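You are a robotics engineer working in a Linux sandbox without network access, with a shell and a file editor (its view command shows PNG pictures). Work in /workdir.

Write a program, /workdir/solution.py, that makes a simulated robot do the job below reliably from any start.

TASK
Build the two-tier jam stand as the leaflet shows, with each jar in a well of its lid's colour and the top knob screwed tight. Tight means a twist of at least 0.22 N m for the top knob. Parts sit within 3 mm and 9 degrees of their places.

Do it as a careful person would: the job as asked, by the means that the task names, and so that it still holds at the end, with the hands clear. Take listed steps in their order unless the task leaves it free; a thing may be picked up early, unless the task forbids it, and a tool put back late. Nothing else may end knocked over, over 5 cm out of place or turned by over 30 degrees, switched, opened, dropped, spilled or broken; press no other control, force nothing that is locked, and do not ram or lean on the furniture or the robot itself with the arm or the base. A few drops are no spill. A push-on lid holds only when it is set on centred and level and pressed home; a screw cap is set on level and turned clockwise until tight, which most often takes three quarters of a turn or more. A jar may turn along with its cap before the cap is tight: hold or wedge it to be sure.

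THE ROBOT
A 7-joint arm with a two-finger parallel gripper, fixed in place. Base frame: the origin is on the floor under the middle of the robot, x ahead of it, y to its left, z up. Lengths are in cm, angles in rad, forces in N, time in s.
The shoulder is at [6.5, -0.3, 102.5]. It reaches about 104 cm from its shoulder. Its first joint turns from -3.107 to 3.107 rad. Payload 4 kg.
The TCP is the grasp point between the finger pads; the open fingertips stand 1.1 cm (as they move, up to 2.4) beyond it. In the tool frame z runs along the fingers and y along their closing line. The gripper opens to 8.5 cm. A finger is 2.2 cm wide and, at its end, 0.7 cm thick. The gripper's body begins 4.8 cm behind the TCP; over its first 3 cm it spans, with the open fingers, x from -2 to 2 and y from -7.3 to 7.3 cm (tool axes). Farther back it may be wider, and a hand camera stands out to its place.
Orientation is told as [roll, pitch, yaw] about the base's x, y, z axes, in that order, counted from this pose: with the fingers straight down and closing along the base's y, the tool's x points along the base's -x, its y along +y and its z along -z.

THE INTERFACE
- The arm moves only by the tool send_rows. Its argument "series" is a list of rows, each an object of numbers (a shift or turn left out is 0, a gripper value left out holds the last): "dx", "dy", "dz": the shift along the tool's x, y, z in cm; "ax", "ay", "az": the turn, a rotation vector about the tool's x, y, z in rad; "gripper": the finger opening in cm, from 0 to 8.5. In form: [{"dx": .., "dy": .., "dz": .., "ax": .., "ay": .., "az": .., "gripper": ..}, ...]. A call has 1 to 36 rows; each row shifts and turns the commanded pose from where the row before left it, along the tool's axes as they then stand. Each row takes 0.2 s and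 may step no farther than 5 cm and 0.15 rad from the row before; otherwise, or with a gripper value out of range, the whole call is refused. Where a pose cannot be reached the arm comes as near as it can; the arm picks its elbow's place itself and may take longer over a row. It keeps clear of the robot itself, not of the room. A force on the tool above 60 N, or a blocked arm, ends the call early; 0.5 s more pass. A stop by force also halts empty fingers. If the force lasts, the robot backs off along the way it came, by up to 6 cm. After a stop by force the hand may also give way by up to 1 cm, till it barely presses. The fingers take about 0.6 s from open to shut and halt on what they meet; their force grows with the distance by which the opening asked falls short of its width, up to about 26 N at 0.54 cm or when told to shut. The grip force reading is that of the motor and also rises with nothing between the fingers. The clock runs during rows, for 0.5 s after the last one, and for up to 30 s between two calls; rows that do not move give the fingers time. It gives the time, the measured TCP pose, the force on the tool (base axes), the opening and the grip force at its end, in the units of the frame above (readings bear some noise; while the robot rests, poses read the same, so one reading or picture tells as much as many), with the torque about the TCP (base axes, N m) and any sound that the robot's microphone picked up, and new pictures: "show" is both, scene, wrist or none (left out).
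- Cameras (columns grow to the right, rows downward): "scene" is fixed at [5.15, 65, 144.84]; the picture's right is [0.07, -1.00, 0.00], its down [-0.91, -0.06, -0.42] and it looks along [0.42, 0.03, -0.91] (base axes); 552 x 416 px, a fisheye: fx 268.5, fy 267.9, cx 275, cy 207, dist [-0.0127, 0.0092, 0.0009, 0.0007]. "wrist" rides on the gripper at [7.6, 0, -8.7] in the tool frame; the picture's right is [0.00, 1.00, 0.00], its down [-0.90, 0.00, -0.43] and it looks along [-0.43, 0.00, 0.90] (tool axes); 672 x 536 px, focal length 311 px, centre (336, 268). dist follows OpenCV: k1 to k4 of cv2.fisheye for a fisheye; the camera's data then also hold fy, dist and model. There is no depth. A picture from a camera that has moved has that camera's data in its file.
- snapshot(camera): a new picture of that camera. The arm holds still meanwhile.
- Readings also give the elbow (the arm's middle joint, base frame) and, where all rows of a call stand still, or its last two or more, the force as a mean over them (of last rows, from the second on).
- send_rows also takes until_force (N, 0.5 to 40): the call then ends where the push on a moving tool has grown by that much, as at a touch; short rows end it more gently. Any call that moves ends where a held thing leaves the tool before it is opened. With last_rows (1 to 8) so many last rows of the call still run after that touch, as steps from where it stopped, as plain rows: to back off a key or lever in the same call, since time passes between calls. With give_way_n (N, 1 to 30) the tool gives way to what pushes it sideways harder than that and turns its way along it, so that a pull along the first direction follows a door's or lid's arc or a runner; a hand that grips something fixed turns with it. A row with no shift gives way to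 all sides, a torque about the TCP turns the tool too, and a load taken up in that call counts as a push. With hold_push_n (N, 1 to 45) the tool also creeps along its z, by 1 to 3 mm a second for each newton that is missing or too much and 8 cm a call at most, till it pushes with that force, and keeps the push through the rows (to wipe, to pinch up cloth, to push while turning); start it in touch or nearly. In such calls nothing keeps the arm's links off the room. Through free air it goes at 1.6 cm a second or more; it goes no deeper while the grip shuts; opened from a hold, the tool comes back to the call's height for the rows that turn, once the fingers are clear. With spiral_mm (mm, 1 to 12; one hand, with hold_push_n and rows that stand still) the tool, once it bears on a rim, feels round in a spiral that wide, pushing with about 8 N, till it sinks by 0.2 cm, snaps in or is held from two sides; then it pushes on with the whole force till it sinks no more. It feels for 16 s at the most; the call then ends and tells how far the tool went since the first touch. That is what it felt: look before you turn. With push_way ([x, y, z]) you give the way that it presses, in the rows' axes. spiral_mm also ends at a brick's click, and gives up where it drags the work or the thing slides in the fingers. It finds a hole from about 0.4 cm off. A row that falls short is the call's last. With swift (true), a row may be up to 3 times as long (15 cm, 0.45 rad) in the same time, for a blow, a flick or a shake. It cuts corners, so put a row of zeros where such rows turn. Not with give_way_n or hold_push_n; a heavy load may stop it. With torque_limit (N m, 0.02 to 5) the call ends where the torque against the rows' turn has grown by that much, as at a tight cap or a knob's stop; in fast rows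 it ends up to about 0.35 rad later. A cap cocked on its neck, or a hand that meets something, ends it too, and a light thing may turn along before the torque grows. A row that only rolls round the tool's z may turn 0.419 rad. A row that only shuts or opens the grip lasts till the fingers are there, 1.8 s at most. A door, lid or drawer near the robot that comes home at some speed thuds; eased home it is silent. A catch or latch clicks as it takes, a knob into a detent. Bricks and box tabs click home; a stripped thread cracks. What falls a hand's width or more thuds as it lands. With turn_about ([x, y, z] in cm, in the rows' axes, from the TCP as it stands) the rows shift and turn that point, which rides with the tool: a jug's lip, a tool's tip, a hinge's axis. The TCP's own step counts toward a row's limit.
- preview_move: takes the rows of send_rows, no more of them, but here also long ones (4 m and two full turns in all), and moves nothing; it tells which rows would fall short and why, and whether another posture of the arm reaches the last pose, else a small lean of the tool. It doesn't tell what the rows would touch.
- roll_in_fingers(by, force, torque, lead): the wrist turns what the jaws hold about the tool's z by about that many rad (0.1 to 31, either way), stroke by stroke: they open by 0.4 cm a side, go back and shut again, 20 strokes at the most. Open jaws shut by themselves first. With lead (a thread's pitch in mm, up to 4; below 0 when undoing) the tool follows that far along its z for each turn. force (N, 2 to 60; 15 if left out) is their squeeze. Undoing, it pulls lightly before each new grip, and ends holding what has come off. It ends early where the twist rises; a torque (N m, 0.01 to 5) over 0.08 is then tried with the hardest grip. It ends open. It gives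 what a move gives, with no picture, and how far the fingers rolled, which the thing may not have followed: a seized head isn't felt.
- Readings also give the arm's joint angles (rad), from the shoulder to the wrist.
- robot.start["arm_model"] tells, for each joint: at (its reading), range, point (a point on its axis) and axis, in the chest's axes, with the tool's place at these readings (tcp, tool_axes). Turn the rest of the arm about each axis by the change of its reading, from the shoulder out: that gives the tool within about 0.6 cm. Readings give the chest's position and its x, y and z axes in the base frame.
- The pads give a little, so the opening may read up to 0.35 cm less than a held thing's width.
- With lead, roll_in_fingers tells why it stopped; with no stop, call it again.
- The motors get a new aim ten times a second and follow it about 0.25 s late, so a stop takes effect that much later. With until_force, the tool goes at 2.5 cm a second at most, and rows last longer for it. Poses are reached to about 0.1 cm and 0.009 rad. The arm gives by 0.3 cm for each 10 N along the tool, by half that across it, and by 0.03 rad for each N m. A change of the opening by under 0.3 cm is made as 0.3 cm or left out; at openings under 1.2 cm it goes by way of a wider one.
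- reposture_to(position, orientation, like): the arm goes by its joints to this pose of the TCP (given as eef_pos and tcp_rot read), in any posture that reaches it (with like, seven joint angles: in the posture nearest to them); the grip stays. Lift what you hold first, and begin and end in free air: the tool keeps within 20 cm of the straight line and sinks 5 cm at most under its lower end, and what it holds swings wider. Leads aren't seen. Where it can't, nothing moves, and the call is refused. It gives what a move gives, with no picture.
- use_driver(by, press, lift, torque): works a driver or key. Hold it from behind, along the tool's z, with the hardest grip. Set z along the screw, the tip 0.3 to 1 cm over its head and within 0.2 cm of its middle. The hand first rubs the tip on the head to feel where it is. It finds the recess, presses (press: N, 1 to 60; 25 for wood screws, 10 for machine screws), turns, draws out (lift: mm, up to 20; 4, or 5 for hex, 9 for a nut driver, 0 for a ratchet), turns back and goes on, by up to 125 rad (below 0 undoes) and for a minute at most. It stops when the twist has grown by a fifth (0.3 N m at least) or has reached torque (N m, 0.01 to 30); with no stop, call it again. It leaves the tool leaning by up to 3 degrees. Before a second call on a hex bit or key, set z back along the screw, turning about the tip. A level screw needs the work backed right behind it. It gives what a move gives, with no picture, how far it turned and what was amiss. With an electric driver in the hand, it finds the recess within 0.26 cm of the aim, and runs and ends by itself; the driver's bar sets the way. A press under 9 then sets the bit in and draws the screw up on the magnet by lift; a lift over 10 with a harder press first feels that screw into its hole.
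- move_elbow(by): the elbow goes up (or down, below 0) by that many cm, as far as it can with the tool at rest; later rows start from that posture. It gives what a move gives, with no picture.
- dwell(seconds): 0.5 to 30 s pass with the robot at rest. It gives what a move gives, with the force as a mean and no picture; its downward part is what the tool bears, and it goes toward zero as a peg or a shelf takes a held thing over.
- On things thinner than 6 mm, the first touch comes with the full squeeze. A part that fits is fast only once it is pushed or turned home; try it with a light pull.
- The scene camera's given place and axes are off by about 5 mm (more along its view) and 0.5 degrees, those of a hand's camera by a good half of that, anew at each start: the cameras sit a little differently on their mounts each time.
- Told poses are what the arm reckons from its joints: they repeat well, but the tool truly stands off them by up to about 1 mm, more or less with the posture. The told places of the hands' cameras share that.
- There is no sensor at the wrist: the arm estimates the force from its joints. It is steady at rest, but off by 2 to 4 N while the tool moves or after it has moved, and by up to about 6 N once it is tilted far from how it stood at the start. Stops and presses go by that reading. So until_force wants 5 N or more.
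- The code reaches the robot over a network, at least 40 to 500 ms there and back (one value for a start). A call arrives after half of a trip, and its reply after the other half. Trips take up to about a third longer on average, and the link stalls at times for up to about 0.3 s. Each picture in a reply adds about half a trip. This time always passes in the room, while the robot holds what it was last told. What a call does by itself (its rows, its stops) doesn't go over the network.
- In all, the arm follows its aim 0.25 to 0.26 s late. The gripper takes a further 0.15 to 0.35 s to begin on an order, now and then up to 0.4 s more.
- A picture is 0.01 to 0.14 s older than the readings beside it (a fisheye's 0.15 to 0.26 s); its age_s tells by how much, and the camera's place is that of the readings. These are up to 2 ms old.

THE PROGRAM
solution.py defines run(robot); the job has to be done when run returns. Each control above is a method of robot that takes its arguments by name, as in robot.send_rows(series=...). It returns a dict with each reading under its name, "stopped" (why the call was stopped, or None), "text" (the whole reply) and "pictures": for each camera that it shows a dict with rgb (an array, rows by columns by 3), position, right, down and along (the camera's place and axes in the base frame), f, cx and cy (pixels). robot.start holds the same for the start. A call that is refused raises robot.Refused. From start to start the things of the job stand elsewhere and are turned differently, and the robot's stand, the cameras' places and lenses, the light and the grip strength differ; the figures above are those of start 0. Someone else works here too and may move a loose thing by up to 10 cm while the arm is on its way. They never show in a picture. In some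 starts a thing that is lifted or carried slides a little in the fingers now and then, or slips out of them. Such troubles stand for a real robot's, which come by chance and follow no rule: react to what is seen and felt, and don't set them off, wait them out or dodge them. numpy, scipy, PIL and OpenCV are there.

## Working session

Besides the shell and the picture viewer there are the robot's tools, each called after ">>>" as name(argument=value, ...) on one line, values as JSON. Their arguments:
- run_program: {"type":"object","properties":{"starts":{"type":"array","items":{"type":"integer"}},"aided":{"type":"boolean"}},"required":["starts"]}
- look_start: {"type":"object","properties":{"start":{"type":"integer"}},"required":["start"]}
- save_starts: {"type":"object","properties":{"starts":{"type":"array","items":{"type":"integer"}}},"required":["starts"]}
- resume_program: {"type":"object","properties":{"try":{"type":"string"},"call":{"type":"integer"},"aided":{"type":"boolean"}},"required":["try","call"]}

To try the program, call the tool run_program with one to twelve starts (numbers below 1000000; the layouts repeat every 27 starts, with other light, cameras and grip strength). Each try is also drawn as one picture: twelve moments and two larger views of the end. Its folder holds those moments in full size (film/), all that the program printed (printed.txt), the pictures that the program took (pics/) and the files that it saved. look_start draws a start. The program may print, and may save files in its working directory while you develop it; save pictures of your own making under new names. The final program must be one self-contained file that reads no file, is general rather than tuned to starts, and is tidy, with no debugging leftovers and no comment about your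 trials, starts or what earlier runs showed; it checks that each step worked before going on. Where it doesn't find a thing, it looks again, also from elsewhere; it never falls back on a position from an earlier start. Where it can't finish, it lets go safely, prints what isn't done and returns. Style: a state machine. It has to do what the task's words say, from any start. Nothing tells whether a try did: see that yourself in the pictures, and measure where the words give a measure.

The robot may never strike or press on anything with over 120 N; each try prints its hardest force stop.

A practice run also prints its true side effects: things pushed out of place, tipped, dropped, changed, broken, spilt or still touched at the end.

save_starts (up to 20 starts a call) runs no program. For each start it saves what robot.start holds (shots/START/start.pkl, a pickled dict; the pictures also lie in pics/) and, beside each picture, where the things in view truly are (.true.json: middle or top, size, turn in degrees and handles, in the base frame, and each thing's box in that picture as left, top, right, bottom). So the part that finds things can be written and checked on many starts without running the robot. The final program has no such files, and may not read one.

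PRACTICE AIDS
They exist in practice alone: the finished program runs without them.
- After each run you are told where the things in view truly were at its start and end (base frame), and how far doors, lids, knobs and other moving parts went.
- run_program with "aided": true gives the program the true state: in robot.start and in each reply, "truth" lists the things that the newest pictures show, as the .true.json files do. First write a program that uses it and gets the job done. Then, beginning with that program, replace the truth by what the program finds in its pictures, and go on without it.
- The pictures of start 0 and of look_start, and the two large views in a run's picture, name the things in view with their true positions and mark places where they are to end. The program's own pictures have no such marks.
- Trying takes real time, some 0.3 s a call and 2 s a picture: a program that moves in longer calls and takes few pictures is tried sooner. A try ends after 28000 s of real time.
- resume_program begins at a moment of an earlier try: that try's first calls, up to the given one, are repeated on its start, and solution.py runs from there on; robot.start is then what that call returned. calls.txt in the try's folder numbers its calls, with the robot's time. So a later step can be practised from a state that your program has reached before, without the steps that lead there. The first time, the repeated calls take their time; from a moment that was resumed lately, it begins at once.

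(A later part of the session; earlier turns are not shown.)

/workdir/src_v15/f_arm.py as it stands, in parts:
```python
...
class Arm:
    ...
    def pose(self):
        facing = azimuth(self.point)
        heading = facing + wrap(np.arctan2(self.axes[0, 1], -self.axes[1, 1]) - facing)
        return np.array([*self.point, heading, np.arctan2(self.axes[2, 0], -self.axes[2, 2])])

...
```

```bash
cd /workdir; for s in 3 4 5; do echo "=== $s"; n=$(grep -n "JOB top knob  from" runs/016_start$s/log.txt | head -1 | cut -d: -f1); sed -n "$n,\$p" runs/016_start$s/log.txt | grep -v "^    tier\|^    stand\|^  pic [0-9]* *$" | head -42 | cut -c1-330; done
```

```text
=== 3
  JOB top knob  from[-2.2, 63.8, 74.0] score 0.75 to[33.0, 55.9, 93.0] grip h0.00 t0.00 cpu 2.5
APPROACH #456 t1165.1 pose[32.93, 55.92, 97.92, 1.12, 0.0]
    thing n/a score 0.71
GRASP #462 t1182.9 pose[-2.25, 63.72, 83.32, 1.7, 0.0]
    width 3.4
    gripped n/a 33.9
CARRY #467 t1193.7 pose[-2.19, 63.85, 78.62, 1.7, 0.0]
    carried n/a 3.4 [0.0, 0.6, -2.3]
ALIGN #469 t1204.0 pose[30.89, 51.56, 99.07, 1.12, 0.0]
    load n/a sup 0.50 cov 0.71 slid 1.64
    post err[0.07, -0.11, 0.0] tilt 0/0.0 dyaw -2.5 sup 0.78 cov 0.25
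LOWER #471 t1208.3 pose[32.91, 55.88, 100.71, 1.12, 0.0]
    #473 send_rows t1212.1 pos[32.91, 55.85, 99.26] F[-1.1, 1.5, -0.9] M[-0.18, -0.26, -0.11] w3.4 stopped in row 9: the force on the tool changed by as much as was asked; the commanded pose now lies on the row's line, as far along as the tool got [] 
    lowered n/a above goal 0.96 [-1.1, 1.5, -0.9]
TIGHTEN #473 t1212.1 pose[32.91, 55.85, 99.26, 1.12, 0.01]
    #474 roll_in_fingers t1235.4 pos[32.95, 55.92, 98.93] F[0.4, 0.5, -1.4] M[-0.09, 0.13, -0.04] w0.0 the grip shut on nothing ['heard: thud'] 0]] | heard: thud | fingers rolled: 2.967 | strokes: 2 | stopped: the grip shut on nothing
    knob z 93.88 sup 0.15
CHOOSE #475 t1236.4 pose[32.95, 55.92, 98.93, 1.29, 0.0]
INSPECT #475 t1236.4 pose[32.95, 55.92, 98.93, 1.29, 0.0]
    jars [1.0, 0.7, 0.66, 1.0, 1.0, 0.65, 0.56, 0.78, 0.87, 0.87, 0.88, 0.87] loose []
CHOOSE #483 t1265.1 pose[44.24, 45.98, 98.0, 2.42, 0.93]
SEARCH #483 t1265.1 pose[44.24, 45.98, 98.0, 2.42, 0.93]
    missing {}
CHOOSE #510 t1345.1 pose[26.53, 21.59, 100.0, 1.41, 0.6]
  JOB top knob  from[27.4, 27.1, 74.0] score 0.32 to[33.0, 55.9, 93.0] grip h0.00 t0.00 cpu 0.1
APPROACH #510 t1345.1 pose[26.53, 21.59, 100.0, 1.41, 0.6]
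    thing n/a score 0.00
CHOOSE #516 t1359.2 pose[27.58, 27.47, 83.32, 0.9, -0.0]
SEARCH #516 t1359.2 pose[27.58, 27.47, 83.32, 0.9, -0.0]
    REFUSED reposture_to it found no way there; nothing moved
    #523 send_rows t1383.7 pos[13.52, 30.93, 105.95] F[0.6, 1.7, -1.1] M[0.14, -0.05, -0.26] w8.51 None ["out of reach, approached as far as the arm can: row 12 (row 12: the arm would meet the robot's body; short by 0.6 cm and 0.017 rad)"] 
RECOVER #523 t1383.7 pose[13.52, 30.93, 105.95, 0.89, 0.6]
CHOOSE #523 t1383.7 pose[13.52, 30.93, 105.95, 0.89, 0.6]
SEARCH #523 t1383.7 pose[13.52, 30.93, 105.95, 0.89, 0.6]
    REFUSED reposture_to it found no way there; nothing moved
    #524 send_rows t1385.0 pos[13.51, 30.93, 105.98] F[0.3, 1.0, -1.1] M[0.21, -0.04, -0.18] w8.51 None ["out of reach, approached as far as the arm can: row 1 (row 1: the arm would meet the robot's body; short by 0.7 cm and 0.017 rad)"] 
RECOVER #524 t1385.0 pose[13.51, 30.93, 105.98, 0.89, 0.6]
CHOOSE #524 t1385.0 pose[13.51, 30.93, 105.98, 0.89, 0.6]
SEARCH #524 t1385.0 pose[13.51, 30.93, 105.98, 0.89, 0.6]
    REFUSED reposture_to it found no way there; nothing moved
    #525 send_rows t1386.3 pos[13.51, 30.93, 105.97] F[0.3, 1.1, -1.2] M[0.2, -0.04, -0.18] w8.51 None ["out of reach, approached as far as the arm can: row 1 (row 1: the arm would meet the robot's body; short by 0.7 cm and 0.0 rad)"] 
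RECOVER #525 t1386.3 pose[13.51, 30.93, 105.97, 0.89, 0.6]
=== 4
  JOB top knob  from[26.3, 38.4, 74.0] score 0.71 to[40.1, 51.8, 93.0] grip h0.00 t0.00 cpu 0.1
APPROACH #472 t1130.7 pose[39.89, 51.43, 98.13, 0.99, 0.3]
    thing n/a score 0.66
GRASP #478 t1141.9 pose[26.25, 38.41, 83.31, 1.09, 0.0]
    width 3.34
    gripped n/a 39.6
CARRY #483 t1151.2 pose[26.29, 38.49, 78.62, 1.09, 0.0]
    #484 send_rows t1152.8 pos[26.29, 38.53, 85.15] F[0.2, -0.7, -2.9] M[0.26, -0.09, -0.13] w0.0 stopped in row 6: the held thing left the tool; the commanded pose is now the measured one [] 
    truth of load n/a load at [26.3, 38.5, 81.5]
RECOVER #484 t1152.8 pose[26.29, 38.53, 85.15, 1.09, -0.0]
    #485 send_rows t1153.7 pos[26.26, 38.52, 85.13] F[0.5, -1.7, -1.2] M[0.34, -0.05, -0.08] w0.0 None ['heard: thud'] 
    #486 send_rows t1157.0 pos[26.21, 38.49, 106.09] F[-0.5, -1.9, -1.6] M[0.21, -0.07, -0.08] w0.0 None ['heard: thud, thud'] 
SEARCH #487 t1158.5 pose[26.23, 38.5, 106.05, 1.09, 0.0]
    REFUSED reposture_to it found no way there; nothing moved
    #495 send_rows t1184.3 pos[5.01, 42.35, 105.98] F[2.2, -0.7, -1.4] M[0.45, 0.14, 0.31] w8.51 None ["out of reach, approached as far as the arm can: row 14 (row 14: the arm would meet the robot's body; short by 0.5 cm and 0.017 rad)"] 
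    missing {'top knob': 1}
CHOOSE #523 t1260.1 pose[61.57, 46.57, 100.01, 0.16, 0.6]
SEARCH #523 t1260.1 pose[61.57, 46.57, 100.01, 0.16, 0.6]
    REFUSED reposture_to it found no way there; nothing moved
    missing {'top knob': 1}
CHOOSE #565 t1410.6 pose[-1.38, 70.21, 87.99, 2.22, 0.6]
SEARCH #565 t1410.6 pose[-1.38, 70.21, 87.99, 2.22, 0.6]
    REFUSED reposture_to it found no way there; nothing moved
    REFUSED reposture_to it found no way there; nothing moved
    #584 send_rows t1469.8 pos[8.54, -10.55, 106.0] F[0.4, -2.6, -0.5] M[0.77, -0.06, 0.2] w8.51 None ["out of reach, approached as far as the arm can: row 8 (row 8: the arm would meet the robot's body; short by 0.6 cm and 0.0 rad)"] 
RECOVER #584 t1469.8 pose[8.54, -10.55, 106.0, 1.23, 0.6]
CHOOSE #584 t1469.8 pose[8.54, -10.55, 106.0, 1.23, 0.6]
SEARCH #584 t1469.8 pose[8.54, -10.55, 106.0, 1.23, 0.6]
    REFUSED reposture_to it found no way there; nothing moved
    #585 send_rows t1474.5 pos[8.21, -9.06, 106.01] F[0.3, -0.9, -1.3] M[0.32, -0.24, 0.13] w8.51 None ["out of reach, approached as far as the arm can: row 11 (row 11: the arm would meet the robot's body; short by 0.3 cm and 0.087 rad)"] 
RECOVER #585 t1474.5 pose[8.21, -9.06, 106.01, 0.81, 0.6]
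CHOOSE #585 t1474.5 pose[8.21, -9.06, 106.01, 0.81, 0.6]
SEARCH #585 t1474.5 pose[8.21, -9.06, 106.01, 0.81, 0.6]
    REFUSED reposture_to it found no way there; nothing moved
    #586 send_rows t1475.9 pos[8.19, -9.01, 106.01] F[1.2, -3.1, -1.1] M[0.51, -0.11, 0.3] w8.51 None ["out of reach, approached as far as the arm can: row 3 (row 3: the arm would meet the robot's body; short by 0.4 cm and 0.07 rad)"] 
RECOVER #586 t1475.9 pose[8.19, -9.01, 106.01, 0.79, 0.6]
CHOOSE #586 t1475.9 pose[8.19, -9.01, 106.01, 0.79, 0.6]
SEARCH #586 t1475.9 pose[8.19, -9.01, 106.01, 0.79, 0.6]
    REFUSED reposture_to it found no way there; nothing moved
    #587 send_rows t1477.3 pos[8.18, -9.0, 105.99] F[1.2, -3.1, -1.1] M[0.51, -0.1, 0.29] w8.51 None ["out of reach, approached as far as the arm can: row 3 (row 3: the arm would meet the robot's body; short by 0.4 cm and 0.07 rad)"] 
RECOVER #587 t1477.3 pose[8.18, -9.0, 105.99, 0.79, 0.6]
CHOOSE #587 t1477.3 pose[8.18, -9.0, 105.99, 0.79, 0.6]
=== 5
  JOB top knob  from[27.2, 33.0, 74.0] score 0.75 to[50.9, 30.6, 93.0] grip h0.00 t0.00 cpu 0.1
APPROACH #459 t1120.2 pose[50.6, 30.48, 98.12, 0.34, 0.3]
    thing n/a score 0.69
GRASP #465 t1134.8 pose[27.21, 33.08, 83.32, 1.0, 0.0]
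    width 3.4
    gripped n/a 43.3
CARRY #470 t1144.6 pose[27.21, 33.04, 78.63, 1.0, 0.0]
    carried n/a 3.4 [-1.7, 0.6, -0.8]
ALIGN #471 t1151.8 pose[46.98, 27.89, 99.04, 0.6, -0.0]
    load n/a sup 0.66 cov 0.60 slid 0.03
    post err[-0.05, 0.06, 0.0] tilt 0/0.0 dyaw 4.5 sup 0.82 cov 0.25
LOWER #473 t1155.5 pose[50.95, 30.52, 99.03, 0.6, 0.0]
    #474 send_rows t1158.1 pos[50.95, 30.51, 97.45] F[0.7, 1.0, 0.8] M[-0.19, 0.2, 0.24] w3.4 stopped in row 9: the force on the tool changed by as much as was asked; the commanded pose now lies on the row's line, as far along as the tool got [] 
    lowered n/a above goal 0.79 [0.7, 1.0, 0.8]
TIGHTEN #474 t1158.1 pose[50.95, 30.51, 97.45, 0.6, 0.0]
    #475 roll_in_fingers t1221.2 pos[50.97, 30.56, 97.26] F[-0.3, 1.4, -1.3] M[-0.18, -0.09, 0.2] w5.03 None [] 0]] | fingers rolled: 13.998 | strokes: 6
    knob z 93.58 sup 0.68
CHOOSE #476 t1222.1 pose[50.97, 30.56, 97.26, -0.83, -0.01]
TIGHTEN #476 t1222.1 pose[50.97, 30.56, 97.26, -0.83, -0.01]
    #478 roll_in_fingers t1287.3 pos[50.95, 30.59, 97.01] F[-0.1, -0.6, 0.0] M[0.03, 0.06, 0.11] w5.03 None [] 0]] | fingers rolled: 13.998 | strokes: 6
    knob z 93.32 sup 0.53
CHOOSE #479 t1288.3 pose[50.95, 30.59, 97.01, -2.26, 0.01]
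TIGHTEN #479 t1288.3 pose[50.95, 30.59, 97.01, -2.26, 0.01]
    #481 roll_in_fingers t1356.7 pos[48.28, 31.48, 96.15] F[-1.7, 2.8, 0.5] M[-0.16, 0.08, 0.07] w0.0 the grip shut on nothing [] 0.0, 1.0]] | fingers rolled: 4.485 | strokes: 7 | stopped: the grip shut on nothing
    knob z 93.27 sup 0.67
CHOOSE #482 t1357.6 pose[48.28, 31.48, 96.15, -0.01, -0.02]
TIGHTEN #482 t1357.6 pose[48.28, 31.48, 96.15, -0.01, -0.02]
    #484 roll_in_fingers t1362.0 pos[49.43, 31.06, 96.5] F[-4.7, 5.1, -2.5] M[0.02, 0.05, 0.05] w0.0 the jaws are shut, and hold nothing [] 01, 0.0002, 1.0]] | fingers rolled: 0.0 | strokes: 0 | stopped: the jaws are shut, and hold nothing
    knob z 94.66 sup 0.11
CHOOSE #485 t1363.0 pose[49.43, 31.06, 96.5, -0.01, -0.0]
INSPECT #485 t1363.0 pose[49.43, 31.06, 96.5, -0.01, -0.0]
    jars [1.0, 0.74, 0.58, 1.0, 1.0, 0.63, 0.69, 0.83, 0.87, 0.89, 0.9, 0.89] loose []
CHOOSE #493 t1391.3 pose[55.77, 16.35, 97.99, 1.9, 0.93]
  JOB top knob ASIDE from[63.7, -63.0, 74.0] score 0.38 to[60.0, -14.0, 74.0] grip h-0.00 t0.75 cpu 0.7
APPROACH #493 t1391.3 pose[55.77, 16.35, 97.99, 1.9, 0.93]
    thing n/a score 0.28
CHOOSE #497 t1403.8 pose[63.15, -62.43, 106.01, -0.83, 0.75]
SEARCH #497 t1403.8 pose[63.15, -62.43, 106.01, -0.83, 0.75]
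    REFUSED reposture_to it found no way there; nothing moved
    #523 send_rows t1485.1 pos[6.52, 42.49, 105.98] F[0.6, -1.8, 0.4] M[0.39, 0.23, 0.14] w8.52 None ["out of reach, approached as far as the arm can: row 13 (row 13: the arm would meet the robot's body; short by 1.5 cm and 0.035 rad)"] 
RECOVER #523 t1485.1 pose[6.52, 42.49, 105.98, 1.1, 0.6]
CHOOSE #523 t1485.1 pose[6.52, 42.49, 105.98, 1.1, 0.6]
```

```bash
cd /workdir && cat > dev/ev.sh <<'EOF'
#!/bin/sh
# events of interest in runs
for d in "$@"; do echo "=== $d"; awk '
/JOB/{job=$2" "$3" "($4=="ASIDE"?"aside":"")" "$(NF-2); n++}
/^[A-Z_]+ #/{st=$1; call=$2}
/ slid /{ if ($NF>0.3) print n, job, "SLID", $0}
/left the tool|out of reach|thud|crack|truth of load|find_stand|confirms False|stand False|missing \{.[a-z]|loose \[\(/{print n, job, st, call, $0}
/lowered/{ for(i=1;i<=NF;i++) if($i=="goal") g=$(i+1); if (g>0.3 && job !~ /knob|foot/) print n, job, $0}
/ODD/{ if ($0!~last || last=="") print n, $0; last=substr($0,index($0,"ODD")+7,12)}
/^END/{print}' /workdir/runs/$d/log.txt | sed 's/  */ /g; s/; the commanded pose.*//; s/out of reach, approached as far as the arm can//' | cut -c1-${W:-230}; done
EOF
chmod +x dev/ev.sh; dev/ev.sh 016_start2 016_start3 016_start4 016_start5
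```

```text
=== 016_start2
6 large tier t0.93 lowered err[0.01, -0.08, 0.1] tilt 0/0.1 dyaw -0.3 above goal 17.40 [0.3, -1.8, -2.6]
16 small tier t0.60 lowered err[-0.15, -0.04, 0.02] tilt 1/0.3 dyaw 0.2 above goal 9.42 [0.9, -1.2, -2.8]
END real 1533 cpu 81 {'survey': 1, 'choose': 32, 'study': 2, 'approach': 23, 'grasp': 22, 'carry': 24, 'align': 23, 'lower': 24, 'release': 21, 'check': 21, 'inspect': 3, 'tighten': 4}
=== 016_start3
9 red jar t0.30 SLID load err[0.12, -0.11, 0.09] tilt 0/0.1 sup 0.95 cov 0.53 slid 0.39
9 red jar t0.30 SLID load err[0.09, -0.06, 0.18] tilt 0/0.2 sup 0.87 cov 0.53 slid 0.44
14 small tier t0.60 SLID load err[0.05, -0.09, 0.08] tilt 0/0.2 dyaw 0.4 sup 0.68 cov 0.55 slid 0.40
18 purple jar t0.30 SLID load err[-0.03, -0.3, -0.32] tilt 0/0.4 sup 0.88 cov 0.54 slid 1.35
21 top knob t0.00 SLID load n/a sup 0.50 cov 0.71 slid 1.64
21 top knob t0.00 TIGHTEN #473 #474 roll_in_fingers t1235.4 pos[32.95, 55.92, 98.93] F[0.4, 0.5, -1.4] M[-0.09, 0.13, -0.04] w0.0 the grip shut on nothing ['heard: thud'] 0]] | heard: thud | fingers rolled: 2.967 | strokes: 2 | st
22 top knob t0.00 SEARCH #516 #523 send_rows t1383.7 pos[13.52, 30.93, 105.95] F[0.6, 1.7, -1.1] M[0.14, -0.05, -0.26] w8.51 None [": row 12 (row 12: the arm would meet the robot's body; short by 0.6 cm and 0.017 rad)"] 
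22 top knob t0.00 SEARCH #523 #524 send_rows t1385.0 pos[13.51, 30.93, 105.98] F[0.3, 1.0, -1.1] M[0.21, -0.04, -0.18] w8.51 None [": row 1 (row 1: the arm would meet the robot's body; short by 0.7 cm and 0.017 rad)"] 
22 top knob t0.00 SEARCH #524 #525 send_rows t1386.3 pos[13.51, 30.93, 105.97] F[0.3, 1.1, -1.2] M[0.2, -0.04, -0.18] w8.51 None [": row 1 (row 1: the arm would meet the robot's body; short by 0.7 cm and 0.0 rad)"] 
22 top knob t0.00 SEARCH #525 #528 send_rows t1402.1 pos[13.45, 32.73, 105.99] F[-0.4, 0.2, -1.0] M[0.29, -0.2, -0.19] w8.51 None [": row 12 (row 12: the arm would meet the robot's body; short by 0.4 cm and 0.052 rad)"] 
24 top knob t0.00 CARRY #769 #770 send_rows t1869.1 pos[29.51, 36.43, 99.06] F[-0.5, 2.5, -0.8] M[-0.33, -0.16, -0.01] w2.29 stopped in row 14: the held thing left the tool
24 top knob t0.00 CARRY #769 truth of load n/a load at [29.4, 36.3, 95.5]
24 top knob t0.00 SEARCH #773 #779 send_rows t1893.1 pos[5.57, 40.04, 106.0] F[0.6, 0.6, -1.2] M[0.26, -0.11, -0.01] w8.51 None [": row 12 (row 12: the arm would meet the robot's body; short by 1.2 cm and 0.035 rad)"] 
END real 1851 cpu 91 {'survey': 1, 'choose': 36, 'study': 3, 'approach': 24, 'grasp': 23, 'carry': 30, 'align': 29, 'lower': 30, 'release': 21, 'check': 21, 'inspect': 3, 'tighten': 1, 'search': 2, 'recover': 5, 'give_up': 1}
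=== 016_start4
6 orange jar t0.15 CARRY #140 #141 send_rows t369.0 pos[49.17, 26.72, 84.1] F[-0.4, -1.7, -1.4] M[0.26, -0.15, -0.04] w0.0 stopped in row 5: the held thing left the tool
6 orange jar t0.15 CARRY #140 truth of load err[0.58, -0.34, 6.26] tilt 0/0.0 load at [49.3, 26.8, 80.3]
20 green sleeve t0.60 lowered n/a above goal 0.32 [0.3, -2.6, 4.0]
22 top knob t0.00 CARRY #483 #484 send_rows t1152.8 pos[26.29, 38.53, 85.15] F[0.2, -0.7, -2.9] M[0.26, -0.09, -0.13] w0.0 stopped in row 6: the held thing left the tool
22 top knob t0.00 CARRY #483 truth of load n/a load at [26.3, 38.5, 81.5]
22 top knob t0.00 RECOVER #484 #485 send_rows t1153.7 pos[26.26, 38.52, 85.13] F[0.5, -1.7, -1.2] M[0.34, -0.05, -0.08] w0.0 None ['heard: thud'] 
22 top knob t0.00 RECOVER #484 #486 send_rows t1157.0 pos[26.21, 38.49, 106.09] F[-0.5, -1.9, -1.6] M[0.21, -0.07, -0.08] w0.0 None ['heard: thud, thud'] 
22 top knob t0.00 SEARCH #487 #495 send_rows t1184.3 pos[5.01, 42.35, 105.98] F[2.2, -0.7, -1.4] M[0.45, 0.14, 0.31] w8.51 None [": row 14 (row 14: the arm would meet the robot's body; short by 0.5 cm and 0.017 rad)"] 
22 top knob t0.00 SEARCH #487 missing {'top knob': 1}
22 top knob t0.00 SEARCH #523 missing {'top knob': 1}
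22 top knob t0.00 SEARCH #565 #584 send_rows t1469.8 pos[8.54, -10.55, 106.0] F[0.4, -2.6, -0.5] M[0.77, -0.06, 0.2] w8.51 None [": row 8 (row 8: the arm would meet the robot's body; short by 0.6 cm and 0.0 rad)"] 
22 top knob t0.00 SEARCH #584 #585 send_rows t1474.5 pos[8.21, -9.06, 106.01] F[0.3, -0.9, -1.3] M[0.32, -0.24, 0.13] w8.51 None [": row 11 (row 11: the arm would meet the robot's body; short by 0.3 cm and 0.087 rad)"] 
22 top knob t0.00 SEARCH #585 #586 send_rows t1475.9 pos[8.19, -9.01, 106.01] F[1.2, -3.1, -1.1] M[0.51, -0.11, 0.3] w8.51 None [": row 3 (row 3: the arm would meet the robot's body; short by 0.4 cm and 0.07 rad)"] 
22 top knob t0.00 SEARCH #586 #587 send_rows t1477.3 pos[8.18, -9.0, 105.99] F[1.2, -3.1, -1.1] M[0.51, -0.1, 0.29] w8.51 None [": row 3 (row 3: the arm would meet the robot's body; short by 0.4 cm and 0.07 rad)"] 
END real 1146 cpu 91 {'survey': 1, 'choose': 32, 'study': 2, 'approach': 22, 'grasp': 22, 'carry': 20, 'align': 19, 'lower': 20, 'release': 20, 'check': 20, 'recover': 6, 'search': 3, 'inspect': 2, 'give_up': 1}
=== 016_start5
15 small tier t0.60 SLID load err[-0.03, 0.03, -0.12] tilt 1/0.5 dyaw -0.1 sup 0.64 cov 0.54 slid 1.14
23 top knob aside t0.75 SEARCH #497 #523 send_rows t1485.1 pos[6.52, 42.49, 105.98] F[0.6, -1.8, 0.4] M[0.39, 0.23, 0.14] w8.52 None [": row 13 (row 13: the arm would meet the robot's body; short by 1.5 cm and 0.035 rad)"] 
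23 top knob aside t0.75 SEARCH #523 #526 send_rows t1497.9 pos[10.57, 32.14, 106.0] F[-0.5, -0.1, 0.0] M[0.1, 0.09, -0.16] w8.52 None [": row 13 (row 13: the arm would meet the robot's body; short by 0.4 cm and 0.087 rad)"] 
23 top knob aside t0.75 SEARCH #526 #529 send_rows t1506.9 pos[4.62, 33.52, 106.0] F[0.7, -1.1, 0.1] M[0.35, 0.19, 0.08] w8.52 None [": row 7 (row 7: the arm would meet the robot's body; short by 1.1 cm and 0.052 rad)"] 
24 top knob aside t0.30 SEARCH #542 missing {'top knob': 1}
END real 1700 cpu 96 {'survey': 1, 'choose': 39, 'study': 1, 'approach': 25, 'grasp': 21, 'carry': 21, 'align': 21, 'lower': 21, 'release': 20, 'check': 20, 'inspect': 3, 'tighten': 4, 'recover': 3, 'search': 3, 'give_up': 1}
```

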